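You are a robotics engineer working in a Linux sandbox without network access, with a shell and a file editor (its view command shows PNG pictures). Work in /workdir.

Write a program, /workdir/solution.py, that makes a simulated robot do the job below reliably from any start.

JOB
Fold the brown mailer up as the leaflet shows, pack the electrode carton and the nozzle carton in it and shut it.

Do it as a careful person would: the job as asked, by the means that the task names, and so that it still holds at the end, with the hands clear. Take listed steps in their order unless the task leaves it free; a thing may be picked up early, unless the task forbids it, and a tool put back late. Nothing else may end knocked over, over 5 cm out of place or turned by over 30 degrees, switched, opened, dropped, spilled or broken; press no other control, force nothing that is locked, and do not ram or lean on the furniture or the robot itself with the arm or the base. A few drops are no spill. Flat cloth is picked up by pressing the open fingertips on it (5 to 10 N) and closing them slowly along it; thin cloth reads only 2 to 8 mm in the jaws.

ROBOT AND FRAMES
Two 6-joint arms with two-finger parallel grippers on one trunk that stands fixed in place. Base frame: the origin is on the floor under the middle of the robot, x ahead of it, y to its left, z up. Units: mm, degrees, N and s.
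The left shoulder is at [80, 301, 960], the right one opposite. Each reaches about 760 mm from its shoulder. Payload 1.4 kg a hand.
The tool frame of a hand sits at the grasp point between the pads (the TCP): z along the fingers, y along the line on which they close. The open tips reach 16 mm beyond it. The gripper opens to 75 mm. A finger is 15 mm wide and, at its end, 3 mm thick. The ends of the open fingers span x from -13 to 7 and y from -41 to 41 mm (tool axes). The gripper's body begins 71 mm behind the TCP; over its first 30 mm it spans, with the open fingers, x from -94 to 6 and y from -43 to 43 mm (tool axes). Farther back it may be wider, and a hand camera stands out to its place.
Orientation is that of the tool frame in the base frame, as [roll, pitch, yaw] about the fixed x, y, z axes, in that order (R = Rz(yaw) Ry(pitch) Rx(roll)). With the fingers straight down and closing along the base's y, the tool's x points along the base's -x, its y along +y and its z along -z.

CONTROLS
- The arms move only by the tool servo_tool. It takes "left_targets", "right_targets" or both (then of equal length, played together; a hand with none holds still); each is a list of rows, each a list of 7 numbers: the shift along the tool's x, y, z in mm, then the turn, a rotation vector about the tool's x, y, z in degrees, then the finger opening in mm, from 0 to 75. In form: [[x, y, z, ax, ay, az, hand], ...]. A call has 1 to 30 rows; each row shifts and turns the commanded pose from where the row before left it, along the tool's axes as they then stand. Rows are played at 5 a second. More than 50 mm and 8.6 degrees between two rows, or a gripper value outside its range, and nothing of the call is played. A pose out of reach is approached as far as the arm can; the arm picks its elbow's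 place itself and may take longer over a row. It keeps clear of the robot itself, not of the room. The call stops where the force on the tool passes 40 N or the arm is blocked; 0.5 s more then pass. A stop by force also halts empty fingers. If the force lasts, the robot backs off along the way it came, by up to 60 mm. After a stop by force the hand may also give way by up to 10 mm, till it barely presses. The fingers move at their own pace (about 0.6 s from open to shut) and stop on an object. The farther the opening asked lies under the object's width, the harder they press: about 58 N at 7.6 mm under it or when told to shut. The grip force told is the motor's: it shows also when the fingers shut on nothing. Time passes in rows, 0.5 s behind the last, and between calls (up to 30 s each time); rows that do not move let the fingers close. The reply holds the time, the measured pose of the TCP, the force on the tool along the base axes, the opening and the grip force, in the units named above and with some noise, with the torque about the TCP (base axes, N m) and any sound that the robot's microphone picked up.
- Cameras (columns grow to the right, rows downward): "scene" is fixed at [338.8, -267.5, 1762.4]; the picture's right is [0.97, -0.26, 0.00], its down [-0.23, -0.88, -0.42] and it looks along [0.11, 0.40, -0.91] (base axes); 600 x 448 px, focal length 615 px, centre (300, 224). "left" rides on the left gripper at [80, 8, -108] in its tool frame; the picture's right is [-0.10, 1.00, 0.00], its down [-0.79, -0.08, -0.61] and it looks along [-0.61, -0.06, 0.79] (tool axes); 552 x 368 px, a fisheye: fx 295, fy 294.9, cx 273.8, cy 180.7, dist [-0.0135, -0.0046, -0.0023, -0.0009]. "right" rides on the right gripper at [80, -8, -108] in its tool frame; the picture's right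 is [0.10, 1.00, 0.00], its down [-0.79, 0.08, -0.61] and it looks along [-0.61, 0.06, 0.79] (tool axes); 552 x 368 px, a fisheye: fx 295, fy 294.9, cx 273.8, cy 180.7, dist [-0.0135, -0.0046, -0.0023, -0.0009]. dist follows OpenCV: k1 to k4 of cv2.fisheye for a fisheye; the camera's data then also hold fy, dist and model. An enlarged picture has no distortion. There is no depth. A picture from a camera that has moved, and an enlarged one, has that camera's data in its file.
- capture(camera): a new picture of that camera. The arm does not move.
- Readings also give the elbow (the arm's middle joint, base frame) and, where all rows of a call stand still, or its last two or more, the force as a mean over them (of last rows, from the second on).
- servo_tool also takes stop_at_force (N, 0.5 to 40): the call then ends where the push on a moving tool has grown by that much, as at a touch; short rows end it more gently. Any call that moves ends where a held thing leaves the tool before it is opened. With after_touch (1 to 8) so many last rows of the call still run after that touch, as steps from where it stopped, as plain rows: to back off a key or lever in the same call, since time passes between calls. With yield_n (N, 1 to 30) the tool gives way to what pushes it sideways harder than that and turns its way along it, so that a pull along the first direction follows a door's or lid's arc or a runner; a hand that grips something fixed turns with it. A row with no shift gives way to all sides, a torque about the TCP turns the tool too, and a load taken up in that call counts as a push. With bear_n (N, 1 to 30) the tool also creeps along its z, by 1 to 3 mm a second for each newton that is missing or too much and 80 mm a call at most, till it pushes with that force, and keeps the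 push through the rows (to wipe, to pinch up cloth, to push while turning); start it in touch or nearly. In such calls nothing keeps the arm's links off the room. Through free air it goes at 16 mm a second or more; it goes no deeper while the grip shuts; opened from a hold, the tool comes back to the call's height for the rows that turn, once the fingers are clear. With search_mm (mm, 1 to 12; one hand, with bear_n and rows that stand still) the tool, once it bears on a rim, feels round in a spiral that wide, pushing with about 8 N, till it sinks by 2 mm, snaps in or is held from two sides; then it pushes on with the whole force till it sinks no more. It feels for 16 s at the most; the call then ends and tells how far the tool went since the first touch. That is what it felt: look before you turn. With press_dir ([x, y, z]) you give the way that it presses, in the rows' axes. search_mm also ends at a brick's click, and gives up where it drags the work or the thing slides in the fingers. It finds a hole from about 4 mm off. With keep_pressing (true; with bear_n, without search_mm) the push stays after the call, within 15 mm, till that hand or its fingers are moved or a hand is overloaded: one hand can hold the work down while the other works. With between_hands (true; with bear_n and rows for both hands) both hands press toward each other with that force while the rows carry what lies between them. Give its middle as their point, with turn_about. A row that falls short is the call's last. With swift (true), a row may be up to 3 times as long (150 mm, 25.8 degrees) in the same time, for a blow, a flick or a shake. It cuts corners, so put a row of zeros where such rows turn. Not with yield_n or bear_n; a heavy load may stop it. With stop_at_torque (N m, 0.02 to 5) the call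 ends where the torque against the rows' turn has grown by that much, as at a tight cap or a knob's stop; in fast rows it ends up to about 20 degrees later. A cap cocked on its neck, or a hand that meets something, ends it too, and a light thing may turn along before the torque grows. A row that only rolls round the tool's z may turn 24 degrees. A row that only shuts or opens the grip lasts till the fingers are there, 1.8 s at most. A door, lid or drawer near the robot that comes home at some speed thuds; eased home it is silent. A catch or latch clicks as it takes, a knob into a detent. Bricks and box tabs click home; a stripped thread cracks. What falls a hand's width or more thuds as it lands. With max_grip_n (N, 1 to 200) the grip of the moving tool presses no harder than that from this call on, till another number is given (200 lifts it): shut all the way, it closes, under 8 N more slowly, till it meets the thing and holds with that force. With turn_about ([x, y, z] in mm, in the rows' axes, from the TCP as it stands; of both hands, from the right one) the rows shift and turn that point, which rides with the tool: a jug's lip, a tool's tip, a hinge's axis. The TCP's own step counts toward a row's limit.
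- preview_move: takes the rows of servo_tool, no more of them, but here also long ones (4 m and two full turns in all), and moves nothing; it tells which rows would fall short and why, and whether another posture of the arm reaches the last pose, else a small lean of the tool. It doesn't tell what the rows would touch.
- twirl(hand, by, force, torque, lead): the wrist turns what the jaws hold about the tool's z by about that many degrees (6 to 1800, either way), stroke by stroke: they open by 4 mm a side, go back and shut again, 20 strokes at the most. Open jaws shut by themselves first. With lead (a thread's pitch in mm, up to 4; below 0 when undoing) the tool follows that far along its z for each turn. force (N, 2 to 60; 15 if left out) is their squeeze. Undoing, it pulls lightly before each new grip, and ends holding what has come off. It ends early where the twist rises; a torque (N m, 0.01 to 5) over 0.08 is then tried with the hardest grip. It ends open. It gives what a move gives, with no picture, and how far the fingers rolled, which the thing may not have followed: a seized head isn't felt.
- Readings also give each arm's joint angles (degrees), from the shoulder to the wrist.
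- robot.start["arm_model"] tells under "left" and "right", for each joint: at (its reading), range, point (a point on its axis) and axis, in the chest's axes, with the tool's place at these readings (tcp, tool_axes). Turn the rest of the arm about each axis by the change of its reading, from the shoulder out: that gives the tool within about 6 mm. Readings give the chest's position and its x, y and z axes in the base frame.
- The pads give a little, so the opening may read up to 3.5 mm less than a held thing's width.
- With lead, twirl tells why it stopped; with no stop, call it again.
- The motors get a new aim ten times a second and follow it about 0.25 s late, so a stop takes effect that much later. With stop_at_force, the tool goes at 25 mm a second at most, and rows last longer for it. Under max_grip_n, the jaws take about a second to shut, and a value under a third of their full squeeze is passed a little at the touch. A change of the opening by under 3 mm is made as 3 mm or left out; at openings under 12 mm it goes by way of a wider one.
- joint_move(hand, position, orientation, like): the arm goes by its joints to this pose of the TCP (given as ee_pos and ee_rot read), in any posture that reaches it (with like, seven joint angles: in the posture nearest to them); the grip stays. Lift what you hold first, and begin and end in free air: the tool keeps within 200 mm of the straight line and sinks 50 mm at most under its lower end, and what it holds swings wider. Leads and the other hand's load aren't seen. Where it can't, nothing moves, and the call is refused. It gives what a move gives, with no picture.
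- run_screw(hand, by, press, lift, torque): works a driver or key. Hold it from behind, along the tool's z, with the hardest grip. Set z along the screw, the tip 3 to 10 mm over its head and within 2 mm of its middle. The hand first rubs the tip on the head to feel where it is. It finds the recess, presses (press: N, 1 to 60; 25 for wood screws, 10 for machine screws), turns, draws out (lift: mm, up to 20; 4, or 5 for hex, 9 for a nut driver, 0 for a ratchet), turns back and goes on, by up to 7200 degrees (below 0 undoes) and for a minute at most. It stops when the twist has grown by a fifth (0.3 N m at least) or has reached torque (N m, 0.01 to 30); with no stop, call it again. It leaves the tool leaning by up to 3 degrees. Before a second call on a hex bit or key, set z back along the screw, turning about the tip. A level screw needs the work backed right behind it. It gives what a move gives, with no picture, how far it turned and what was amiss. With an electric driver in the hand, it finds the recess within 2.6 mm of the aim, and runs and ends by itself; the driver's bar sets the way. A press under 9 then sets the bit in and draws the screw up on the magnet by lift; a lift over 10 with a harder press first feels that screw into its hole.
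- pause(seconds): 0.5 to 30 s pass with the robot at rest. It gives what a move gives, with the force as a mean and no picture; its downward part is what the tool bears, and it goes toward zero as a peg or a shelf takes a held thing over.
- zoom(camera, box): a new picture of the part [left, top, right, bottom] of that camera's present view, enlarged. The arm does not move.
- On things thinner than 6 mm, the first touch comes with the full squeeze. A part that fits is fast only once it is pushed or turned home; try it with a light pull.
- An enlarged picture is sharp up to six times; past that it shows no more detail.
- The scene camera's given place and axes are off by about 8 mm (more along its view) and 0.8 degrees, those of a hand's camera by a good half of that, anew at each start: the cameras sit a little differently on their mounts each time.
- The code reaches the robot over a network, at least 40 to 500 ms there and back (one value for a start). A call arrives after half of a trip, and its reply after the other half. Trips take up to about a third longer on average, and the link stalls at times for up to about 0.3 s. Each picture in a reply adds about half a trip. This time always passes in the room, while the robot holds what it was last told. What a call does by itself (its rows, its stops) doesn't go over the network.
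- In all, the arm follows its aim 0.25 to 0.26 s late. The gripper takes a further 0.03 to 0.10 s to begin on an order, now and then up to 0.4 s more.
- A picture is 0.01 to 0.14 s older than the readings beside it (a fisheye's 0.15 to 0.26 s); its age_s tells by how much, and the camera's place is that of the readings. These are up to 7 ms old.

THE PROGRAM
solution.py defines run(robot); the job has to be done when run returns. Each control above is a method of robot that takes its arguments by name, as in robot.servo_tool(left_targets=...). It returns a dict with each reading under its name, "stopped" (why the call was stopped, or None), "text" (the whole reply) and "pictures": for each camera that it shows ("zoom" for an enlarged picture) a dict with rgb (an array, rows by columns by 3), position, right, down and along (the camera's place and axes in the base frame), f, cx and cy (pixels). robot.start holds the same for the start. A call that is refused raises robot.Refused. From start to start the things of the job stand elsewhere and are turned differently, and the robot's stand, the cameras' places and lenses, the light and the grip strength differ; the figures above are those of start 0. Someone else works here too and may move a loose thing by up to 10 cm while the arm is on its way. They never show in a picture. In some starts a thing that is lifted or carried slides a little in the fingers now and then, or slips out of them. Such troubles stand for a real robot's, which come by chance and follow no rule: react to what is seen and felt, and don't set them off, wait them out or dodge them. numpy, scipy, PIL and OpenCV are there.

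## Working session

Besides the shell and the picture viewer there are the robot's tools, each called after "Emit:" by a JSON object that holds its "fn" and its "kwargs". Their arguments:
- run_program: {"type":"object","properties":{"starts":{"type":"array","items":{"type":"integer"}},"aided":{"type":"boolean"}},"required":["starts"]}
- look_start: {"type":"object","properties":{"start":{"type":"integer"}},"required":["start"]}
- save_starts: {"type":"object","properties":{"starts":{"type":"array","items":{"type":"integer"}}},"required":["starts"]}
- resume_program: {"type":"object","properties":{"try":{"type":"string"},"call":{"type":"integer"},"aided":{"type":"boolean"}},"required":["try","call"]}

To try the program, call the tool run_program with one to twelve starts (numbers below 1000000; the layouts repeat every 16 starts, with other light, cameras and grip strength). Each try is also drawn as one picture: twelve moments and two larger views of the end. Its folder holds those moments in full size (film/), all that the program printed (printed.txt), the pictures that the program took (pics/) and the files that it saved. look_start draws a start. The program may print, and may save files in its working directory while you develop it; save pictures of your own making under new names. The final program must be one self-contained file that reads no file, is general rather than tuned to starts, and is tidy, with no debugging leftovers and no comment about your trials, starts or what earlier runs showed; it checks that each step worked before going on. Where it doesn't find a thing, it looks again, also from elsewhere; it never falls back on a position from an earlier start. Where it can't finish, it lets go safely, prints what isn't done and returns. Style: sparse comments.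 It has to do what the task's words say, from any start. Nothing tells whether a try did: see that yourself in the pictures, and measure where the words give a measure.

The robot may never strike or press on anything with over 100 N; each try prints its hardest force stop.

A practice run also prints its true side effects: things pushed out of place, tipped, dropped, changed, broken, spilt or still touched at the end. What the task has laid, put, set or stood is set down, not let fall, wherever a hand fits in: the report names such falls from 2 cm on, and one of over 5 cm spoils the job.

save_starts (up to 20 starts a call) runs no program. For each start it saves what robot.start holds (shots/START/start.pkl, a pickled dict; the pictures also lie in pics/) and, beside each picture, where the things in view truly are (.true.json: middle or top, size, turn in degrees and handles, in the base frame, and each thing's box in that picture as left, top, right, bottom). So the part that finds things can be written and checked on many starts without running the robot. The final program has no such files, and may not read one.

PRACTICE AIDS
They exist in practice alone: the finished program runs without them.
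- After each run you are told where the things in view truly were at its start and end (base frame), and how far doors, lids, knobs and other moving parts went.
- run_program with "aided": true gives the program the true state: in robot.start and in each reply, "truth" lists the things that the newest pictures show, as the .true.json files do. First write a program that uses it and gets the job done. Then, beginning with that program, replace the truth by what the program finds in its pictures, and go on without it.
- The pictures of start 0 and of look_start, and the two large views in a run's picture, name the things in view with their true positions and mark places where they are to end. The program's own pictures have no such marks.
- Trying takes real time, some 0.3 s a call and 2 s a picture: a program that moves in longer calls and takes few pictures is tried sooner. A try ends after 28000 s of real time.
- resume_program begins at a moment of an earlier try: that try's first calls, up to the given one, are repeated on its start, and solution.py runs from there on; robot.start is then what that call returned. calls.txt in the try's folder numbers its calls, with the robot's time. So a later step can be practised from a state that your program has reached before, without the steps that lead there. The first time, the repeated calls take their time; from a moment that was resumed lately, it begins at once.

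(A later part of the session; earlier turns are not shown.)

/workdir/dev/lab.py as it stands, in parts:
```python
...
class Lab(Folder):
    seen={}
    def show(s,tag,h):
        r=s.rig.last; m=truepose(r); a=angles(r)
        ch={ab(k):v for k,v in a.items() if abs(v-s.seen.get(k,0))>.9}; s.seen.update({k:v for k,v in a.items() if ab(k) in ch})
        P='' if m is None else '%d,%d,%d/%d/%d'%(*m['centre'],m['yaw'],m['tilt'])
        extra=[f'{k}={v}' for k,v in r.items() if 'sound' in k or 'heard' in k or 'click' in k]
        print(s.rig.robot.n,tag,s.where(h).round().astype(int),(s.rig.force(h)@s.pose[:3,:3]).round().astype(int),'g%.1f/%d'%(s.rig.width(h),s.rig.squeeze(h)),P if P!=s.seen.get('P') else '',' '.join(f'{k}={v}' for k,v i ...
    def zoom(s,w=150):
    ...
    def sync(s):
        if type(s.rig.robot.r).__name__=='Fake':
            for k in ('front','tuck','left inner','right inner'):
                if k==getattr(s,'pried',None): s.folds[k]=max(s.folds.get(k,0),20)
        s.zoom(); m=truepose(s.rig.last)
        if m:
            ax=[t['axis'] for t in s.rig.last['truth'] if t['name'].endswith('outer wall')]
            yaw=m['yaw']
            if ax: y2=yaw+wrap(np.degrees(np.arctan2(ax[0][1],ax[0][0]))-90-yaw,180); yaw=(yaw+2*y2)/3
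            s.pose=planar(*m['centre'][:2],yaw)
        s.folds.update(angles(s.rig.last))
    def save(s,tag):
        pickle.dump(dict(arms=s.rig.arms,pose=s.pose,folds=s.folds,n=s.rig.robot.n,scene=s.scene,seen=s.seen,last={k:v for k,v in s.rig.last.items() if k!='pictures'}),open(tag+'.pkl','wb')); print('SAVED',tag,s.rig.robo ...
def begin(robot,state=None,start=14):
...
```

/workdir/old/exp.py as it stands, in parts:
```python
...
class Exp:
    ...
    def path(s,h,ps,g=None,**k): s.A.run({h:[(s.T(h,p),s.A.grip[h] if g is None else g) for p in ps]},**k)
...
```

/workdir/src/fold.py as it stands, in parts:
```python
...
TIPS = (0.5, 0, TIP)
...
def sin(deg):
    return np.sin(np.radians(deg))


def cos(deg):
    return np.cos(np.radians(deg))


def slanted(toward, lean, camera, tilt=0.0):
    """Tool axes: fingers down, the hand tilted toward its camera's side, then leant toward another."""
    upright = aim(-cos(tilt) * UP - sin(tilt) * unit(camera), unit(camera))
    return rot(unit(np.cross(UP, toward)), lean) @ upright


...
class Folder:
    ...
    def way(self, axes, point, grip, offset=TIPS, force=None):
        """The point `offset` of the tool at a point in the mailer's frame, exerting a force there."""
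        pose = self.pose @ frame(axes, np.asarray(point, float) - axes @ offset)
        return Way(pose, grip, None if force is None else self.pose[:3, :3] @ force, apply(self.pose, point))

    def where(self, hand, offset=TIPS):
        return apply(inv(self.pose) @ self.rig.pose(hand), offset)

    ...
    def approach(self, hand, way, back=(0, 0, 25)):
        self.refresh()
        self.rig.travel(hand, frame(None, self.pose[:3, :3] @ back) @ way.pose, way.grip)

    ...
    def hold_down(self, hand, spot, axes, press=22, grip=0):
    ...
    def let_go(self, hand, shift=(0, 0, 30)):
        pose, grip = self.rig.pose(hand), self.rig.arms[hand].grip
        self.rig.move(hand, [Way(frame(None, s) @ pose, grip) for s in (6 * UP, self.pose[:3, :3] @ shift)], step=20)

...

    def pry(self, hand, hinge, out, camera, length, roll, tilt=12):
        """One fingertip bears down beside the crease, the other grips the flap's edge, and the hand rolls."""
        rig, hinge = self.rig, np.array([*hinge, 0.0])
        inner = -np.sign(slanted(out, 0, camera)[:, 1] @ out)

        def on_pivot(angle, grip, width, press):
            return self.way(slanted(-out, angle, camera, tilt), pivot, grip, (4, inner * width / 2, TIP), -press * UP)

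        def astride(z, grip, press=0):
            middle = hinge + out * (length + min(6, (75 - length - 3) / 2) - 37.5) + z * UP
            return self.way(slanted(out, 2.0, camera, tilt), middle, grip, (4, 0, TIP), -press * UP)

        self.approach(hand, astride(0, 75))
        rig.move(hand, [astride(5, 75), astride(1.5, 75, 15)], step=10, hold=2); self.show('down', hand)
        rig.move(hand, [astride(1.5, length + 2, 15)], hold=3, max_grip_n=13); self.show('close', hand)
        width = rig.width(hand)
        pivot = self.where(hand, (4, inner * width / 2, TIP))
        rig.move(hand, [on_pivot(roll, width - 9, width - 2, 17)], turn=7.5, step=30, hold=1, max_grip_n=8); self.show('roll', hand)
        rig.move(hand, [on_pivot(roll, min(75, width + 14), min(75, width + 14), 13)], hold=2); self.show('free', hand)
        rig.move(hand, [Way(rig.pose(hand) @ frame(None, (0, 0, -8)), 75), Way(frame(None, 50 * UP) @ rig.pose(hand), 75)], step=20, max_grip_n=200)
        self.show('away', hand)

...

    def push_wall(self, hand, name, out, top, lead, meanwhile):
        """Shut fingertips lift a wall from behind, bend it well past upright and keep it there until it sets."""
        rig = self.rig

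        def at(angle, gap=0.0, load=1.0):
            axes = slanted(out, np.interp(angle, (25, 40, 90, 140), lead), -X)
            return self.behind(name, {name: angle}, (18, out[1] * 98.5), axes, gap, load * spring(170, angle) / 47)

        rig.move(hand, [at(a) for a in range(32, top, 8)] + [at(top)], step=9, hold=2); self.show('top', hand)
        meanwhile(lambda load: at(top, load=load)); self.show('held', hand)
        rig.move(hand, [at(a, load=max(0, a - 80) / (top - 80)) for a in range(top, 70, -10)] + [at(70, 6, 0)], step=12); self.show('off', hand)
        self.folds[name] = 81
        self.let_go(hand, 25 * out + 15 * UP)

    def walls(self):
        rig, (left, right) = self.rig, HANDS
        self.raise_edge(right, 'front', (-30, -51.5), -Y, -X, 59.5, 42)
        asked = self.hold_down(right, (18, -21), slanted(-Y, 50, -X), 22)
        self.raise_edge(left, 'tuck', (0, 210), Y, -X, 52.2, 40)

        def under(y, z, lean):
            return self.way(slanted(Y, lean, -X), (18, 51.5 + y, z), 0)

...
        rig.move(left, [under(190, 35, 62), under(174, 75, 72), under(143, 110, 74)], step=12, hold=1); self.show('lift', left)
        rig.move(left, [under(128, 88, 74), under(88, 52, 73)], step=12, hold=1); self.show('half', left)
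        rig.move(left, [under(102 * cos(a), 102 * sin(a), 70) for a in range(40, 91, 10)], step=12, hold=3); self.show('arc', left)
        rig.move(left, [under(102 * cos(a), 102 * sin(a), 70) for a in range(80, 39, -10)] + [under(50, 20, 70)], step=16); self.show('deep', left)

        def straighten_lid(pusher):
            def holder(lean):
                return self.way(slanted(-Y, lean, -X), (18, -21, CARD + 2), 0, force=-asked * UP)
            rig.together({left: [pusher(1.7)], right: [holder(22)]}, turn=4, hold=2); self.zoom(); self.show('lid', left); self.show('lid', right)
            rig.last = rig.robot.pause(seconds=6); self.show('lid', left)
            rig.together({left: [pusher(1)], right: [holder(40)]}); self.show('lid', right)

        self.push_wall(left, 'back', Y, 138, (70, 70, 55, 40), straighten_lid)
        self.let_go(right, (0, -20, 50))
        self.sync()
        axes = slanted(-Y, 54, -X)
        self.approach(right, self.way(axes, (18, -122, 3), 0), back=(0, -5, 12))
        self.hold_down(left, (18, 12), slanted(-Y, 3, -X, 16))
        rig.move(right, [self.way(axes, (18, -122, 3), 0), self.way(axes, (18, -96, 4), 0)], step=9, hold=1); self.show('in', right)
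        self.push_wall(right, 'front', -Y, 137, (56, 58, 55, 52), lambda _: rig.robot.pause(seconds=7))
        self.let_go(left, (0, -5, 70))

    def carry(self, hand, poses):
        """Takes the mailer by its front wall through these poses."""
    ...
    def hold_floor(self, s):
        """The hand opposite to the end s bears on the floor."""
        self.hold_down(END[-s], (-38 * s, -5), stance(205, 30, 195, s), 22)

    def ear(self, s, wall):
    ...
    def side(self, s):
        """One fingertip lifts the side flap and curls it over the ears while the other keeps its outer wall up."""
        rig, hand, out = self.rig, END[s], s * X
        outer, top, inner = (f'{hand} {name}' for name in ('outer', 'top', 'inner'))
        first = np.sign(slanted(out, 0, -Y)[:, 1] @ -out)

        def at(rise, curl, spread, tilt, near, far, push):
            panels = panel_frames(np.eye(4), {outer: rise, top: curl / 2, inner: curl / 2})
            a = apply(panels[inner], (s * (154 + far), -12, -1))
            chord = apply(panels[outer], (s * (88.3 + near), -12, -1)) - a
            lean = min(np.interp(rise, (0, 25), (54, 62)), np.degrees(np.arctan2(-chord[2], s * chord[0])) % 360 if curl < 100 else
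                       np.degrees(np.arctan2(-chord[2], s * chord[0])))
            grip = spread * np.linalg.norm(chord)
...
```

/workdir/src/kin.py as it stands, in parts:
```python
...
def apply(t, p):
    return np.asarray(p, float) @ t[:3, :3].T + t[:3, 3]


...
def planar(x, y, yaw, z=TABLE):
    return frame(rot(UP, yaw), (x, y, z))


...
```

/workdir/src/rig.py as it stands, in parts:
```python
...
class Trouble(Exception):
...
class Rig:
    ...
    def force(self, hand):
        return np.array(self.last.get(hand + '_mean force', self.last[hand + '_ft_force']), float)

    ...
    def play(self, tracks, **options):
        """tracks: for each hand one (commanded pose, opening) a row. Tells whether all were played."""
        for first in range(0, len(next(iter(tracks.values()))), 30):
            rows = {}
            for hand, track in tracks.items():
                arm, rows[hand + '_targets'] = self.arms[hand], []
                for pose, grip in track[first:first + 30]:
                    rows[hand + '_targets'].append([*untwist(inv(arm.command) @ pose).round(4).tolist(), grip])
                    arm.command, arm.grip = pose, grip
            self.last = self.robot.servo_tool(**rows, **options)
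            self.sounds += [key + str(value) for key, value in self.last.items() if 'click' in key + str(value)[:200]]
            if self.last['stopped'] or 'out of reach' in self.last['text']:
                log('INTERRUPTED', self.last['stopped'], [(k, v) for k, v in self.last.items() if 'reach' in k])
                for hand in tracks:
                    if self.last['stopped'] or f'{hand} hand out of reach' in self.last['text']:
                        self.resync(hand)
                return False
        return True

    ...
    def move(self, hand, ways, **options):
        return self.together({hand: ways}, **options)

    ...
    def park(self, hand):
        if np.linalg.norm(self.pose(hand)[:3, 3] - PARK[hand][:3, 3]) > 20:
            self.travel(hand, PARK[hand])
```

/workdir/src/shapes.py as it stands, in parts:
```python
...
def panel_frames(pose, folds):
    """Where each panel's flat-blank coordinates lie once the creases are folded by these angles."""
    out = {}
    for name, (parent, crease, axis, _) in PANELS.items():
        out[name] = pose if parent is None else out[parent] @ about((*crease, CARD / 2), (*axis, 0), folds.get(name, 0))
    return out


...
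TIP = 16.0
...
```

Emit:
{"fn": "resume_program", "kwargs": {"try": "030_start14", "call": 36, "aided": true}}

```text
start 14: the program crashed; ended at 183 s after 51 calls; force stops 1, the hardest at 40 N; side effects: sp nozzles is still touched; picture: runs/035_start14/film.png
truly, at the start (base frame, mm): brown mailer middle [374.0, 60.0, 741.0], turned -86.0 degrees; electrode carton middle [340.0, 415.0, 748.0], turned 61.0 degrees; brown mailer inside top [378.0, 61.0, 743.0], turned -86.0 degrees; nozzle carton middle [440.0, -198.0, 748.0], turned 62.0 degrees; brown mailer left wall top middle [362.0, 211.0, 741.0], turned to -0.0 degrees (shut 90.0, open 0.0); brown mailer left outer wall middle [365.0, 178.0, 741.0], turned to -0.0 degrees (shut 90.0, open 0.0); brown mailer right front ear middle [303.0, -53.0, 741.0], turned to -0.0 degrees (shut 90.0, open 0.0); brown mailer left inner wall middle [360.0, 243.0, 741.0], turned to -0.0 degrees (shut 90.0, open 0.0); brown mailer left front ear middle [286.0, 161.0, 741.0], turned to -0.0 degrees (shut 90.0, open 0.0); brown mailer left back ear middle [445.0, 174.0, 741.0], turned to 0.0 degrees (shut 90.0, open 0.0); brown mailer front wall middle [293.0, 54.0, 741.0], turned to 0.0 degrees (shut 90.0, open 0.0); brown mailer right outer wall middle [383.0, -57.0, 741.0], turned to -0.0 degrees (shut 90.0, open 0.0); brown mailer right wall top middle [385.0, -90.0, 741.0], turned to -0.0 degrees (shut 90.0, open 0.0); brown mailer right inner wall middle [388.0, -122.0, 741.0], turned to -0.0 degrees (shut 90.0, open 0.0); brown mailer back wall middle [455.0, 67.0, 741.0], turned to -0.0 degrees (shut 90.0, open 0.0); brown mailer left lid wing middle [526.0, 171.0, 741.0], turned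 to 0.0 degrees (shut 90.0, open 0.0)
truly, at the end (base frame, mm): brown mailer middle [356.0, -147.0, 741.0], turned -2.0 degrees; electrode carton middle [340.0, 415.0, 748.0], turned 61.0 degrees; brown mailer inside top [356.0, -143.0, 743.0], turned -2.0 degrees; nozzle carton middle [401.0, -374.0, 748.0], turned 0.0 degrees; brown mailer front wall middle [353.0, -226.0, 752.0], turned to 20.7 degrees (shut 90.0, open 0.0); brown mailer tuck flap middle [361.0, 35.0, 857.0], turned to 24.4 degrees (shut 90.0, open 0.0); brown mailer lid middle [360.0, -6.0, 795.0], turned to 32.1 degrees (shut 90.0, open 0.0); brown mailer right front ear middle [461.0, -228.0, 751.0], turned to 0.1 degrees (shut 90.0, open 0.0); brown mailer right lid wing middle [458.0, -9.0, 795.0], turned to 0.5 degrees (shut 90.0, open 0.0); brown mailer left front ear middle [246.0, -222.0, 751.0], turned to 0.1 degrees (shut 90.0, open 0.0); brown mailer left lid wing middle [261.0, -3.0, 795.0], turned to 0.3 degrees (shut 90.0, open 0.0); brown mailer right outer wall middle [474.0, -151.0, 742.0], turned to 0.3 degrees (shut 90.0, open 0.0); brown mailer back wall middle [358.0, -67.0, 750.0], turned to 16.1 degrees (shut 90.0, open 0.0); brown mailer right wall top middle [506.0, -151.0, 742.0], turned to 0.1 degrees (shut 90.0, open 0.0); brown mailer right back ear middle [465.0, -72.0, 749.0], turned to 0.5 degrees (shut 90.0, open 0.0); brown mailer left outer wall middle [238.0, -144.0, 742.0], turned to 0.3 degrees (shut 90.0, open 0.0)
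truly, parts that move: brown mailer left wall top turns from 90 (shut) to 0 (open) degrees: -0 at the start, -0 to 0.3 on the way, 0.2 at the end; brown mailer left outer wall turns from 90 (shut) to 0 (open) degrees: -0 at the start, -0 to 1 on the way, 0.3 at the end; brown mailer right front ear turns from 90 (shut) to 0 (open) degrees: -0 at the start, -0 to 0.1 on the way, 0.1 at the end; brown mailer left inner wall turns from 90 (shut) to 0 (open) degrees: -0 at the start, -0 to -0 on the way, -0 at the end; brown mailer left front ear turns from 90 (shut) to 0 (open) degrees: -0 at the start, -0 to 0.1 on the way, 0.1 at the end; brown mailer left back ear turns from 90 (shut) to 0 (open) degrees: 0 at the start, 0 to 0.5 on the way, 0.4 at the end; brown mailer front wall turns from 90 (shut) to 0 (open) degrees: 0 at the start, 0 to 51.5 on the way, 20.7 at the end; brown mailer right outer wall turns from 90 (shut) to 0 (open) degrees: -0 at the start, -0 to 1.3 on the way, 0.3 at the end
1 230   1] [-1  1 18] g66.4/9  
59 roll [  1 219  23] [ 0 -3 18] g56.4/0  tuck=7.4
60 free [  1 225  30] [ 1 -5 16] g74.2/0 364,-40,741/-2/0 
61 away [  4 223  80] [-1  0 -2] g75.1/0  
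66 down [  1 230   1] [ 1 -1 19] g75.1/0  
67 close [  0 231   2] [ 0  2 18] g61.0/12  
INTERRUPTED stopped in row 6 (left hand): the held thing left the tool; the commanded pose is now the measured one []
68 roll [  1 230  26] [-2  2  2] g52.9/0 363,-40,742/-2/0 tuck=24.2
69 free [  0 237  31] [ 4 -3 14] g74.2/0 363,-40,741/-2/0 
70 away [ -3 240  81] [ 1 -1 -1] g75.1/0  
73 in [ 12 248   3] [ 1  1 -1] g0.0/43  
74 lift [ 14 198 105] [ 1  3 -2] g0.0/43 363,-41,748/-2/8 tuck=29.9 lid=11.1 Router=1.1 back=13.2
75 half [ 15 142  49] [1 2 0] g0.0/43 361,-98,742/-1/1 tuck=25.2 back=11.6 lid=8.9 Router=0.2
76 arc [15 55 99] [-1  3  0] g0.0/43 360,-117,741/-1/0 lid=13.7 back=43.1 Louter=0.0
77 deep [ 13 103  20] [-2  0  2] g0.0/42 360,-117,742/-1/0 back=17.0 lid=3.9
78 top [14 31 23] [-2 12  5] g0.0/43 360,-120,748/-1/7 lid=68.7 back=15.2 Router=1.3
80 lid [13 19 27] [0 2 2] g0.0/43 356,-147,741/-2/0 back=17.7 lid=47.2 Router=0.3
80 lid [ 15 -26  13] [ 0 -1 -1] g0.0/45  
81 lid [13 19 27] [0 2 2] g0.0/43  
82 lid [ 14 -24  10] [ 1 -2  5] g0.0/45 356,-147,745/-1/4 back=16.5 lid=54.2
82 held [12 20 27] [0 1 0] g0.0/43  
83 off [15 79 42] [-2  0  2] g0.0/43 356,-146,751/-2/10 lid=32.4
DRIFT right [ 5.6 14.8  0.9]
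Traceback (most recent call last):
  File "solution.py", line 5, in run
    J.walls(); rig.park(R); J.sync(); J.save('walls')
    ~~~~~~~^^
  File "/workdir/src/fold.py", line 216, in walls
    self.hold_down(left, (18, 12), slanted(-Y, 3, -X, 16))
    ~~~~~~~~~~~~~~^^^^^^^^^^^^^^^^^^^^^^^^^^^^^^^^^^^^^^^^
  File "/workdir/src/fold.py", line 66, in hold_down
    self.approach(hand, self.way(axes, point, grip))
    ~~~~~~~~~~~~~^^^^^^^^^^^^^^^^^^^^^^^^^^^^^^^^^^^
  File "/workdir/src/fold.py", line 55, in approach
    self.rig.travel(hand, frame(None, self.pose[:3, :3] @ back) @ way.pose, way.grip)
    ~~~~~~~~~~~~~~~^^^^^^^^^^^^^^^^^^^^^^^^^^^^^^^^^^^^^^^^^^^^^^^^^^^^^^^^^^^^^^^^^^
  File "/workdir/src/rig.py", line 179, in travel
    raise Trouble(f'the {hand} hand cannot reach {pose[:3, 3].round()}')
rig.Trouble: the left hand cannot reach [ 370. -136.  784.]
```

```bash
cd /workdir && head -22 runs/035_start14/printed.txt | cut -c1-200
```

```text
38 down [-29 -82   2] [ 1  1 19] g74.8/0 362,-40,741/-3/0 
39 close [-30 -81   1] [-1 -2 17] g65.3/13 362,-43,741/-2/0 
40 roll [-29 -71  23] [-1  1 14] g57.5/0  front=7.3
41 free [-29 -77  30] [ 1  5 13] g74.5/0  
42 away [-27 -76  80] [ 0  1 -2] g75.1/0 363,-42,742/-2/0 
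47 down [-30 -81   1] [ 0  1 21] g75.1/0 363,-42,741/-2/0 
INTERRUPTED stopped in row 2 (right hand): the force on the tool passed its limit at 40 N (the readings are from after the stop); the commanded pose is now the measured one []
48 close [-30 -81   3] [-1 -1 21] g64.0/2 363,-45,741/-2/0 
49 roll [-31 -74  23] [ 0  1 16] g55.1/6 363,-43,741/-2/0 front=51.5 Louter=1.0
50 free [-30 -81  30] [ 1  4 12] g74.5/0 363,-43,742/-2/0 front=21.3
51 away [-30 -83  79] [ 1  2 -1] g75.1/0 364,-41,742/-2/0 
54 hold [ 15 -25   1] [ 1 -4 16] g0.0/44 364,-41,741/-2/0 
55 hold [ 15 -25   0] [ 1 -5 22] g0.0/45  
57 down [  0 231   2] [ 1 -1 19] g74.8/0  
58 close [ -1 230   1] [-1  1 18] g66.4/9  
59 roll [  1 219  23] [ 0 -3 18] g56.4/0  tuck=7.4
60 free [  1 225  30] [ 1 -5 16] g74.2/0 364,-40,741/-2/0 
61 away [  4 223  80] [-1  0 -2] g75.1/0  
66 down [  1 230   1] [ 1 -1 19] g75.1/0  
67 close [  0 231   2] [ 0  2 18] g61.0/12  
INTERRUPTED stopped in row 6 (left hand): the held thing left the tool; the commanded pose is now the measured one []
68 roll [  1 230  26] [-2  2  2] g52.9/0 363,-40,742/-2/0 tuck=24.2
```

```bash
cd /workdir && cp src/fold.py old/fold_pry.py && python3 - <<'E'
s=open('src/fold.py').read()
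a=s.index("    def pry("); b=s.index("    def push_wall(")
s=s[:a]+'''    def lift_edge(self, hand, hinge, out, camera, length):
        """One pad comes down on the table, bears on a flat flap's edge and takes it up by friction."""
        rig, axes, grip = self.rig, slanted(out, 10, camera), 36
        pad = (0.5, np.sign(axes[:, 1] @ out) * grip / 2, TIP)

        def at(angle, gap, push, press):
            along = cos(angle) * out + sin(angle) * UP
            return self.way(axes, np.r_[hinge, 0.5] + (length + gap) * along, grip, pad, -push * along - press * UP)

        self.approach(hand, at(0, 7, 0, 0))
        rig.move(hand, [at(0, 7, 0, -8), at(0, 7, 0, 5)], step=10, hold=1); self.show('down', hand, pad)
        press = 5 + np.clip(5 - rig.force(hand)[2], -6, 6)
        rig.move(hand, [at(0, 7, 0, press), at(0, 0, 11, press)], step=7, hold=1); self.show('edge', hand, pad)
        rig.move(hand, [at(0, 0, 9, press - 4), at(0, 0, 8, press - 8)] + [at(a, 0, 8, -1) for a in range(4, 41, 4)], step=15, hold=1); self.show('up', hand, pad)
        rig.move(hand, [at(30, 0, 4, 0), at(20, 0, 0, 0), at(20, 12, 0, 0)], step=15); self.show('off', hand, pad)

    def raise_edge(self, hand, name, *args):
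        for attempt in range(4):
            self.lift_edge(hand, *args)
            self.sync()
            if self.folds.get(name, 0) >= 8:
                return
        raise Trouble(f'the {name} does not come up')

'''+s[b:]
s=s.replace("""        self.raise_edge(right, 'front', (-30, -51.5), -Y, -X, 59.5, 42)
""","")
s=s.replace("self.raise_edge(left, 'tuck', (0, 210), Y, -X, 52.2, 40)","self.raise_edge(left, 'tuck', (18, 210), Y, -X, 52.2)")
s=s.replace("""        self.approach(right, self.way(axes, (18, -122, 3), 0), back=(0, -5, 12))
        self.hold_down(left, (18, 12), slanted(-Y, 3, -X, 16))
""","""        self.approach(right, self.way(slanted(-Y, 10, -X), (25, -125, 30), 0))
        self.hold_down(left, (18, 12), slanted(-Y, 3, -X, 16))
        self.raise_edge(right, 'front', (25, -51.5), -Y, -X, 59.5)
        self.approach(right, self.way(axes, (18, -122, 3), 0), back=(0, -5, 12))
""")
s=s.replace("""        first = np.sign(slanted(out, 0, -Y)""","""        self.raise_edge(hand, inner, (154 * s, -20), out, -Y, 57.7)
        first = np.sign(slanted(out, 0, -Y)""")
open('src/fold.py','w').write(s)
s=open('src/rig.py').read()
s=s.replace("""                for hand in tracks:
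                    if self.last['stopped']""","""                for hand in HANDS:
                    if self.last['stopped']""")
open('src/rig.py','w').write(s)
s=open('dev/lab.py').read()
s=s.replace("def show(s,tag,h):","def show(s,tag,h,off=TIPS):").replace("s.where(h).round()","s.where(h,off).round()")
open('dev/lab.py','w').write(s)
E
cat > solution.py <<'E'
import sys; sys.path.insert(0,'/workdir/dev')
from lab import *
def run(robot):
    J=begin(robot,'/workdir/runs/030_start14/poseA.pkl'); rig=J.rig; L,R=HANDS
    J.walls(); rig.park(R); J.sync(); J.save('walls')
    J.carry(L,[planar(365,-20,-45),planar(405,0,-90)]); rig.park(L); J.sync(); J.show('B',L); J.save('poseB')
    for s in (1,-1):
        J.hold_floor(s); J.ear(s,'back'); J.sync(); J.ear(s,'front'); J.sync(); J.show('ears',L)
        if s==1: J.let_go(L,(-30,0,70)); rig.park(L)
    J.save('ears')
    J.side(-1); rig.park(L); J.sync(); J.save('side1')
E
python3 dev/dry.py 14 | cut -c1-150 | grep -A1 -E "Error|Trouble|calls|carry|limit|shelf|other"
```

```text
DRY: {'other': 16}
DRY: {'other': 13}
70 down [  25 -118    1] [0 0 0] g40.0/0  
DRY: {'other': 7}
71 edge [  25 -111    1] [0 0 0] g40.0/0  
DRY: {'other': -1}
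72 up [ 25 -97  39] [0 0 0] g40.0/0  
DRY: {'other': 3}
73 off [  25 -119   25] [0 0 0] g40.0/0  
--
DRY: {'front': 0, 'other': 11}
77 top [ 18 -18  35] [0 0 0] g0.0/0  
--
DRY: {'other': 11}
79 off [ 18 -77  42] [0 0 0] g0.0/0  
--
carry [-25.  -57.1  36.6] 43.34645937216166
DRY: {'front': -2}
--
DRY: {'other': 16}
145 (90, 135) [-74  -9  41] [0 0 0] g37.2/0  
DRY: {'other': 15, 'left front ear': -3}
146 (90, 160) [-79  -9  28] [0 0 0] g27.8/0  
DRY: {'other': 19, 'left front ear': -2}
148 18 [-85 -12  22] [0 0 0] g18.0/0  
DRY: {'other': 19, 'left front ear': -3}
149 shut [-85 -12  22] [0 0 0] g0.0/0  
--
DRY: {'other': 19, 'left front ear': 3}
151 open [-85 -12  22] [0 0 0] g34.0/0  
DRY: {'other': 19, 'left front ear': 5}
152 away [-85 -32  82] [0 0 0] g34.0/0  
--
calls 120 time 240 cpu 9
```

```bash
cd /workdir && sed -i 's/rig, axes, grip = self.rig, slanted(out, 10, camera), 36/rig, axes, grip = self.rig, slanted(out, 16, camera), 30/; s/slanted(-Y, 10, -X), (25, -125, 30)/slanted(-Y, 16, -X), (25, -125, 30)/; s/self.hold_down(left, (18, 12), slanted(-Y, 3, -X, 16))/self.hold_down(left, (18, 16), slanted(-Y, 3, -X, 16))/' src/fold.py && python3 dev/dry.py 14 | cut -c1-150 | grep -A1 -E "DRY" | head -40
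```

```text
DRY: {'tuck': -2}
49 in [ 18 246   4] [0 0 0] g0.0/0  
DRY: {'tuck': 0}
50 lift [ 18 195 110] [0 0 0] g0.0/0  
--
DRY: {'other': 19}
72 up [ 25 -97  39] [0 0 0] g34.0/0  
--
DRY: {'front': 2}
76 in [ 18 -96   4] [0 0 0] g0.0/0  
DRY: {'front': 0, 'other': 14}
77 top [ 18 -18  35] [0 0 0] g0.0/0  
--
DRY: {'other': 14}
79 off [ 18 -77  42] [0 0 0] g0.0/0  
--
DRY: {'front': -2}
86 pinch [-25 -57  37] [0 0 0] g0.0/0  
DRY: {'front': -3, 'left wing': 0, 'lid': -10, 'tuck': -14, 'back': 6}
87 carried [-17  64  40] [0 0 0] g0.0/0  
DRY: {'lid': -12, 'tuck': -14}
89 set [-25 -57  37] [0 0 0] g34.0/0  
--
DRY: {'left inner': 0}
136 in [-195  -12    4] [0 0 0] g0.0/0  
DRY: {'left inner': -1}
137 (15, 35) [-174   -9   41] [0 0 0] g0.0/0  
--
DRY: {'other': 16}
145 (90, 135) [-74  -9  41] [0 0 0] g37.2/0  
DRY: {'other': 15, 'left front ear': -3}
146 (90, 160) [-79  -9  28] [0 0 0] g27.8/0  
DRY: {'other': 19, 'left front ear': -2}
148 18 [-85 -12  22] [0 0 0] g18.0/0  
DRY: {'other': 19, 'left front ear': -3}
149 shut [-85 -12  22] [0 0 0] g0.0/0  
--
DRY: {'other': 19, 'left front ear': 3}
151 open [-85 -12  22] [0 0 0] g34.0/0  
DRY: {'other': 19, 'left front ear': 5}
```

Emit:
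{"fn": "resume_program", "kwargs": {"try": "030_start14", "call": 36, "aided": true}}

```text
start 14: the program crashed; ended at 118 s after 27 calls; force stops 0; side effects: sp box is still touched; picture: runs/036_start14/film.png
truly, at the start (base frame, mm): brown mailer middle [374.0, 60.0, 741.0], turned -86.0 degrees; electrode carton middle [340.0, 415.0, 748.0], turned 61.0 degrees; brown mailer inside top [378.0, 61.0, 743.0], turned -86.0 degrees; nozzle carton middle [440.0, -198.0, 748.0], turned 62.0 degrees; brown mailer left wall top middle [362.0, 211.0, 741.0], turned to -0.0 degrees (shut 90.0, open 0.0); brown mailer left outer wall middle [365.0, 178.0, 741.0], turned to -0.0 degrees (shut 90.0, open 0.0); brown mailer right front ear middle [303.0, -53.0, 741.0], turned to -0.0 degrees (shut 90.0, open 0.0); brown mailer left inner wall middle [360.0, 243.0, 741.0], turned to -0.0 degrees (shut 90.0, open 0.0); brown mailer left front ear middle [286.0, 161.0, 741.0], turned to -0.0 degrees (shut 90.0, open 0.0); brown mailer left back ear middle [445.0, 174.0, 741.0], turned to 0.0 degrees (shut 90.0, open 0.0); brown mailer front wall middle [293.0, 54.0, 741.0], turned to 0.0 degrees (shut 90.0, open 0.0); brown mailer right outer wall middle [383.0, -57.0, 741.0], turned to -0.0 degrees (shut 90.0, open 0.0); brown mailer right wall top middle [385.0, -90.0, 741.0], turned to -0.0 degrees (shut 90.0, open 0.0); brown mailer right inner wall middle [388.0, -122.0, 741.0], turned to -0.0 degrees (shut 90.0, open 0.0); brown mailer back wall middle [455.0, 67.0, 741.0], turned to -0.0 degrees (shut 90.0, open 0.0); brown mailer left lid wing middle [526.0, 171.0, 741.0], turned to 0.0 degrees (shut 90.0, open 0.0)
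truly, at the end (base frame, mm): brown mailer middle [362.0, -40.0, 741.0], turned -3.0 degrees; electrode carton middle [340.0, 415.0, 748.0], turned 61.0 degrees; brown mailer inside top [362.0, -36.0, 743.0], turned -3.0 degrees; nozzle carton middle [401.0, -374.0, 748.0], turned 0.0 degrees; brown mailer tuck flap middle [373.0, 196.0, 742.0], turned to 0.9 degrees (shut 90.0, open 0.0); brown mailer front wall middle [359.0, -120.0, 742.0], turned to 0.1 degrees (shut 90.0, open 0.0); brown mailer right front ear middle [466.0, -124.0, 742.0], turned to 0.1 degrees (shut 90.0, open 0.0); brown mailer right outer wall middle [480.0, -45.0, 742.0], turned to 0.0 degrees (shut 90.0, open 0.0); brown mailer lid middle [369.0, 121.0, 742.0], turned to 0.0 degrees (shut 90.0, open 0.0); brown mailer back wall middle [366.0, 41.0, 741.0], turned to -0.0 degrees (shut 90.0, open 0.0); brown mailer right lid wing middle [468.0, 117.0, 742.0], turned to 0.5 degrees (shut 90.0, open 0.0); brown mailer left front ear middle [251.0, -114.0, 742.0], turned to 0.1 degrees (shut 90.0, open 0.0); brown mailer right wall top middle [513.0, -46.0, 742.0], turned to 0.2 degrees (shut 90.0, open 0.0); brown mailer left outer wall middle [244.0, -34.0, 742.0], turned to 0.0 degrees (shut 90.0, open 0.0); brown mailer right back ear middle [473.0, 35.0, 742.0], turned to 0.6 degrees (shut 90.0, open 0.0); brown mailer left lid wing middle [271.0, 125.0, 742.0], turned to 0.2 degrees (shut 90.0, open 0.0)
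truly, parts that move: brown mailer left wall top turns from 90 (shut) to 0 (open) degrees: -0 at the start, -0 to 0.3 on the way, 0.3 at the end; brown mailer left outer wall turns from 90 (shut) to 0 (open) degrees: -0 at the start, -0 to 0.1 on the way, 0 at the end; brown mailer right front ear turns from 90 (shut) to 0 (open) degrees: -0 at the start, -0 to 0.1 on the way, 0.1 at the end; brown mailer left inner wall turns from 90 (shut) to 0 (open) degrees: -0 at the start, -0 to -0 on the way, -0 at the end; brown mailer left front ear turns from 90 (shut) to 0 (open) degrees: -0 at the start, -0 to 0.1 on the way, 0.1 at the end; brown mailer left back ear turns from 90 (shut) to 0 (open) degrees: 0 at the start, 0 to 0.2 on the way, 0.2 at the end; brown mailer front wall turns from 90 (shut) to 0 (open) degrees: 0 at the start, 0 to 0.1 on the way, 0.1 at the end; brown mailer right outer wall turns from 90 (shut) to 0 (open) degrees: -0 at the start, -0 to -0 on the way, 0 at the end
38 hold [ 17 -23   1] [ 0 -2 14] g0.0/39 362,-40,741/-3/0 
39 hold [ 17 -23   0] [ 1 -6 23] g0.0/39  
41 down [ 18 269   1] [0 0 3] g30.0/0  
42 edge [ 17 259   1] [1 9 8] g30.5/2  
43 up [ 18 257  31] [ 4  6 -2] g30.5/2  tuck=1.4 lid=5.2 back=3.9
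44 off [ 18 270  23] [ 2 -1  0] g30.0/0  lid=-0.1 back=0.0
47 down [ 18 269   1] [-1  0  5] g30.0/0  
48 edge [ 18 258   1] [-1  8  4] g30.5/3  
49 up [ 18 257  31] [2 7 0] g30.5/3  lid=5.2 back=4.2
50 off [ 18 269  23] [ 5  0 -2] g30.0/0  lid=-0.1 back=0.0
53 down [ 18 268   1] [2 0 5] g30.0/0  
54 edge [ 17 258   1] [-2  9  6] g30.5/3  
55 up [ 18 257  30] [1 8 0] g30.5/3  lid=5.1 back=3.9
56 off [ 18 270  23] [ 2 -1 -2] g30.0/0  lid=-0.1 back=0.0
59 down [ 18 268   1] [-3  0  5] g30.0/0  
60 edge [ 17 259   1] [4 9 6] g30.5/4  
61 up [ 17 257  30] [2 7 0] g30.5/3  lid=5.0 back=4.0
62 off [ 18 270  22] [-2 -1  0] g30.0/0  lid=0.0 back=-0.0
Traceback (most recent call last):
  File "solution.py", line 5, in run
    J.walls(); rig.park(R); J.sync(); J.save('walls')
    ~~~~~~~^^
  File "/workdir/src/fold.py", line 183, in walls
    self.raise_edge(left, 'tuck', (18, 210), Y, -X, 52.2)
    ~~~~~~~~~~~~~~~^^^^^^^^^^^^^^^^^^^^^^^^^^^^^^^^^^^^^^
  File "/workdir/dev/lab.py", line 28, in raise_edge
    def raise_edge(s,h,n,*a): s.pried=n; Folder.raise_edge(s,h,n,*a)
                                         ~~~~~~~~~~~~~~~~~^^^^^^^^^^
  File "/workdir/src/fold.py", line 164, in raise_edge
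    raise Trouble(f'the {name} does not come up')
rig.Trouble: the tuck does not come up
```

```bash
cd /workdir && python3 - <<'E'
s=open('src/fold.py').read()
a=s.index("    def lift_edge("); b=s.index("    def push_wall(")
s=s[:a]+'''    def lift_edge(self, hand, hinge, out, camera, length, top, follow):
        """One pad comes down on the table, bears on a flat flap's edge and takes it up by friction."""
        rig, grip = self.rig, 30
        pad = (0.5, np.sign(slanted(out, 0, camera)[:, 1] @ out) * grip / 2, TIP)

        def at(angle, gap, push, press):
            along = cos(angle) * out + sin(angle) * UP
            return self.way(slanted(out, 16 - follow * angle, camera), np.r_[hinge, 0.5] + (length + gap) * along,
                            grip, pad, -push * along - press * UP)

        self.approach(hand, at(0, 7, 0, 0))
        rig.move(hand, [at(0, 7, 0, -8), at(0, 7, 0, 5)], step=10, hold=1); self.show('down', hand, pad)
        press = 5 + np.clip(5 - rig.force(hand)[2], -6, 6)
        rig.move(hand, [at(0, 7, 0, press), at(0, 0, 11, press)], step=7, hold=1); self.show('edge', hand, pad)
        rig.move(hand, [at(0, 0, 9, press - 4), at(0, 0, 8, press - 8)] + [at(a, 0, 8, -1) for a in top * np.linspace(0.3, 1, 12) ** 2],
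                 step=20, hold=3); self.show('up', hand, pad)
        rig.move(hand, [at(0.8 * top, 0, 4, 0), at(0.55 * top, 0, 0, 0), at(0.5 * top, 12, 0, 0)], step=15); self.show('off', hand, pad)

    def raise_edge(self, hand, name, point, *args):
        for attempt in range(3):
            self.lift_edge(hand, *args)
            self.sync()
            print('edge at', apply(panel_frames(np.eye(4), self.folds)[name], (*point, 0)))
            if apply(panel_frames(np.eye(4), self.folds)[name], (*point, 0))[2] >= 8:
                return
        raise Trouble(f'the {name} does not come up')

'''+s[b:]
s=s.replace("self.raise_edge(left, 'tuck', (18, 210), Y, -X, 52.2)","self.raise_edge(left, 'tuck', (18, 262), (18, 51.5), Y, -X, 210.7, 24, 0.8)")
s=s.replace("self.raise_edge(right, 'front', (25, -51.5), -Y, -X, 59.5)","self.raise_edge(right, 'front', (25, -111), (25, -51.5), -Y, -X, 59.5, 42, 0)")
s=s.replace("self.raise_edge(hand, inner, (154 * s, -20), out, -Y, 57.7)","self.raise_edge(hand, inner, (212 * s, -20), (88.3 * s, -20), out, -Y, 123.4, 32, 0.7)")
s=s.replace("""        self.approach(left, under(224, 3, 52), back=(0, 5, 12))
        rig.move(left, [under(224, 3, 52), under(194, 4, 52)], step=9, hold=1); self.show('in', left)
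        rig.move(left, [under(190, 35, 62), under(174, 75, 72), under(143, 110, 74)], step=12, hold=1); self.show('lift', left)
""","""        self.approach(left, under(224, 3, 52), back=(0, 5, 12))
        rig.move(left, [under(224, 3, 52), under(194, 4, 52)], step=12); self.show('in', left)
        rig.move(left, [under(186, 35, 62), under(170, 75, 72), under(143, 110, 74)], step=12); self.show('lift', left)
""")
open('src/fold.py','w').write(s)
s=open('dev/lab.py').read()
s=s.replace("if k==getattr(s,'pried',None): s.folds[k]=max(s.folds.get(k,0),20)","if k==getattr(s,'pried',None): s.folds[k]=max(s.folds.get(k,0),15)")
open('dev/lab.py','w').write(s)
E
python3 dev/dry.py 14 | cut -c1-150 | grep -A1 -E "Error|Trouble|calls|carry|limit|shelf|other"
```

```text
DRY: {'other': 17}
72 up [ 25 -96  40] [0 0 0] g34.0/0  
--
DRY: {'front': 5, 'other': 14}
77 top [ 18 -18  35] [0 0 0] g0.0/0  
--
DRY: {'other': 14}
79 off [ 18 -77  42] [0 0 0] g0.0/0  
--
carry [-25.  -57.1  36.6] 43.34645937216166
DRY: {'front': -2}
--
DRY: {'limit': 1}
113 hold [38 -5  3] [0 0 0] g0.0/0  
--
DRY: {'other': 16}
145 (90, 135) [-74  -9  41] [0 0 0] g37.2/0  
DRY: {'other': 15, 'left front ear': -3}
146 (90, 160) [-79  -9  28] [0 0 0] g27.8/0  
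DRY: {'other': 19, 'left front ear': -2}
148 18 [-85 -12  22] [0 0 0] g18.0/0  
DRY: {'other': 19, 'left front ear': -3}
149 shut [-85 -12  22] [0 0 0] g0.0/0  
--
DRY: {'other': 19, 'left front ear': 3}
151 open [-85 -12  22] [0 0 0] g34.0/0  
DRY: {'other': 19, 'left front ear': 5}
152 away [-85 -32  82] [0 0 0] g34.0/0  
--
calls 120 time 242 cpu 7
```

Emit:
{"fn": "resume_program", "kwargs": {"try": "030_start14", "call": 36, "aided": true}}

```text
start 14: the program crashed; ended at 112 s after 21 calls; force stops 0; side effects: sp box is still touched; picture: runs/037_start14/film.png
truly, at the start (base frame, mm): brown mailer middle [374.0, 60.0, 741.0], turned -86.0 degrees; electrode carton middle [340.0, 415.0, 748.0], turned 61.0 degrees; brown mailer inside top [378.0, 61.0, 743.0], turned -86.0 degrees; nozzle carton middle [440.0, -198.0, 748.0], turned 62.0 degrees; brown mailer left wall top middle [362.0, 211.0, 741.0], turned to -0.0 degrees (shut 90.0, open 0.0); brown mailer left outer wall middle [365.0, 178.0, 741.0], turned to -0.0 degrees (shut 90.0, open 0.0); brown mailer right front ear middle [303.0, -53.0, 741.0], turned to -0.0 degrees (shut 90.0, open 0.0); brown mailer left inner wall middle [360.0, 243.0, 741.0], turned to -0.0 degrees (shut 90.0, open 0.0); brown mailer left front ear middle [286.0, 161.0, 741.0], turned to -0.0 degrees (shut 90.0, open 0.0); brown mailer left back ear middle [445.0, 174.0, 741.0], turned to 0.0 degrees (shut 90.0, open 0.0); brown mailer front wall middle [293.0, 54.0, 741.0], turned to 0.0 degrees (shut 90.0, open 0.0); brown mailer right outer wall middle [383.0, -57.0, 741.0], turned to -0.0 degrees (shut 90.0, open 0.0); brown mailer right wall top middle [385.0, -90.0, 741.0],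 turned to -0.0 degrees (shut 90.0, open 0.0); brown mailer right inner wall middle [388.0, -122.0, 741.0], turned to -0.0 degrees (shut 90.0, open 0.0); brown mailer back wall middle [455.0, 67.0, 741.0], turned to -0.0 degrees (shut 90.0, open 0.0); brown mailer left lid wing middle [526.0, 171.0, 741.0], turned to 0.0 degrees (shut 90.0, open 0.0)
truly, at the end (base frame, mm): brown mailer middle [362.0, -40.0, 741.0], turned -3.0 degrees; electrode carton middle [340.0, 415.0, 748.0], turned 61.0 degrees; brown mailer inside top [362.0, -36.0, 743.0], turned -3.0 degrees; nozzle carton middle [401.0, -374.0, 748.0], turned 0.0 degrees; brown mailer front wall middle [359.0, -120.0, 742.0], turned to 0.1 degrees (shut 90.0, open 0.0); brown mailer tuck flap middle [373.0, 196.0, 744.0], turned to 1.0 degrees (shut 90.0, open 0.0); brown mailer right front ear middle [466.0, -124.0, 742.0], turned to 0.1 degrees (shut 90.0, open 0.0); brown mailer right outer wall middle [480.0, -45.0, 742.0], turned to 0.0 degrees (shut 90.0, open 0.0); brown mailer lid middle [369.0, 120.0, 742.0], turned to 0.6 degrees (shut 90.0, open 0.0); brown mailer back wall middle [366.0, 41.0, 742.0], turned to 0.1 degrees (shut 90.0, open 0.0); brown mailer left front ear middle [252.0, -115.0, 742.0], turned to 0.1 degrees (shut 90.0, open 0.0); brown mailer right wall top middle [513.0, -46.0, 742.0], turned to 0.2 degrees (shut 90.0, open 0.0); brown mailer right lid wing middle [468.0, 116.0, 742.0], turned to 0.6 degrees (shut 90.0, open 0.0); brown mailer left outer wall middle [244.0, -35.0, 742.0], turned to 0.0 degrees (shut 90.0, open 0.0); brown mailer right back ear middle [473.0, 35.0, 742.0], turned to 0.6 degrees (shut 90.0, open 0.0); brown mailer left lid wing middle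 [271.0, 125.0, 742.0], turned to 0.3 degrees (shut 90.0, open 0.0)
truly, parts that move: brown mailer left wall top turns from 90 (shut) to 0 (open) degrees: -0 at the start, -0 to 0.3 on the way, 0.3 at the end; brown mailer left outer wall turns from 90 (shut) to 0 (open) degrees: -0 at the start, -0 to 0.1 on the way, 0 at the end; brown mailer right front ear turns from 90 (shut) to 0 (open) degrees: -0 at the start, -0 to 0.1 on the way, 0.1 at the end; brown mailer left inner wall turns from 90 (shut) to 0 (open) degrees: -0 at the start, -0 to -0 on the way, -0 at the end; brown mailer left front ear turns from 90 (shut) to 0 (open) degrees: -0 at the start, -0 to 0.1 on the way, 0.1 at the end; brown mailer left back ear turns from 90 (shut) to 0 (open) degrees: 0 at the start, 0 to 0.2 on the way, 0.2 at the end; brown mailer front wall turns from 90 (shut) to 0 (open) degrees: 0 at the start, 0 to 0.1 on the way, 0.1 at the end; brown mailer right outer wall turns from 90 (shut) to 0 (open) degrees: -0 at the start, -0 to -0 on the way, 0 at the end
38 hold [ 17 -23   1] [ 0 -3 15] g0.0/39 362,-40,741/-3/0 
39 hold [ 17 -23   0] [ 0 -4 22] g0.0/39  
41 down [ 18 268   1] [-1  0  4] g30.0/0  
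42 edge [ 17 258   1] [2 9 6] g30.5/2  
43 up [ 19 240  87] [-1  5  0] g30.5/2  tuck=5.4 lid=14.2 back=12.7
44 off [ 18 269  49] [ 3 -1  0] g30.0/0  tuck=0.9 lid=0.6 back=0.0
edge at [ 18.  262.    2.4]
47 down [ 17 268   1] [-2  0  3] g30.0/0  
48 edge [ 17 258   1] [2 8 5] g30.5/3  
49 up [ 19 240  86] [0 5 0] g30.5/2  tuck=5.2 lid=14.2 back=13.0
50 off [ 19 268  49] [0 0 1] g30.0/0  tuck=0.6 lid=0.6 back=0.1
edge at [ 18.  262.    2.5]
53 down [ 18 269   1] [3 1 6] g30.0/0  
54 edge [ 18 258   1] [0 9 3] g30.5/3  
55 up [ 19 240  86] [-1  5  0] g30.5/2  tuck=5.2 lid=14.1 back=13.0
56 off [ 19 268  48] [1 0 0] g30.0/0  tuck=1.0 lid=0.6 back=0.1
edge at [ 18.  262.    2.9]
Traceback (most recent call last):
  File "solution.py", line 5, in run
    J.walls(); rig.park(R); J.sync(); J.save('walls')
    ~~~~~~~^^
  File "/workdir/src/fold.py", line 186, in walls
    self.raise_edge(left, 'tuck', (18, 262), (18, 51.5), Y, -X, 210.7, 24, 0.8)
    ~~~~~~~~~~~~~~~^^^^^^^^^^^^^^^^^^^^^^^^^^^^^^^^^^^^^^^^^^^^^^^^^^^^^^^^^^^^
  File "/workdir/dev/lab.py", line 28, in raise_edge
    def raise_edge(s,h,n,*a): s.pried=n; Folder.raise_edge(s,h,n,*a)
                                         ~~~~~~~~~~~~~~~~~^^^^^^^^^^
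  File "/workdir/src/fold.py", line 167, in raise_edge
    raise Trouble(f'the {name} does not come up')
rig.Trouble: the tuck does not come up
```

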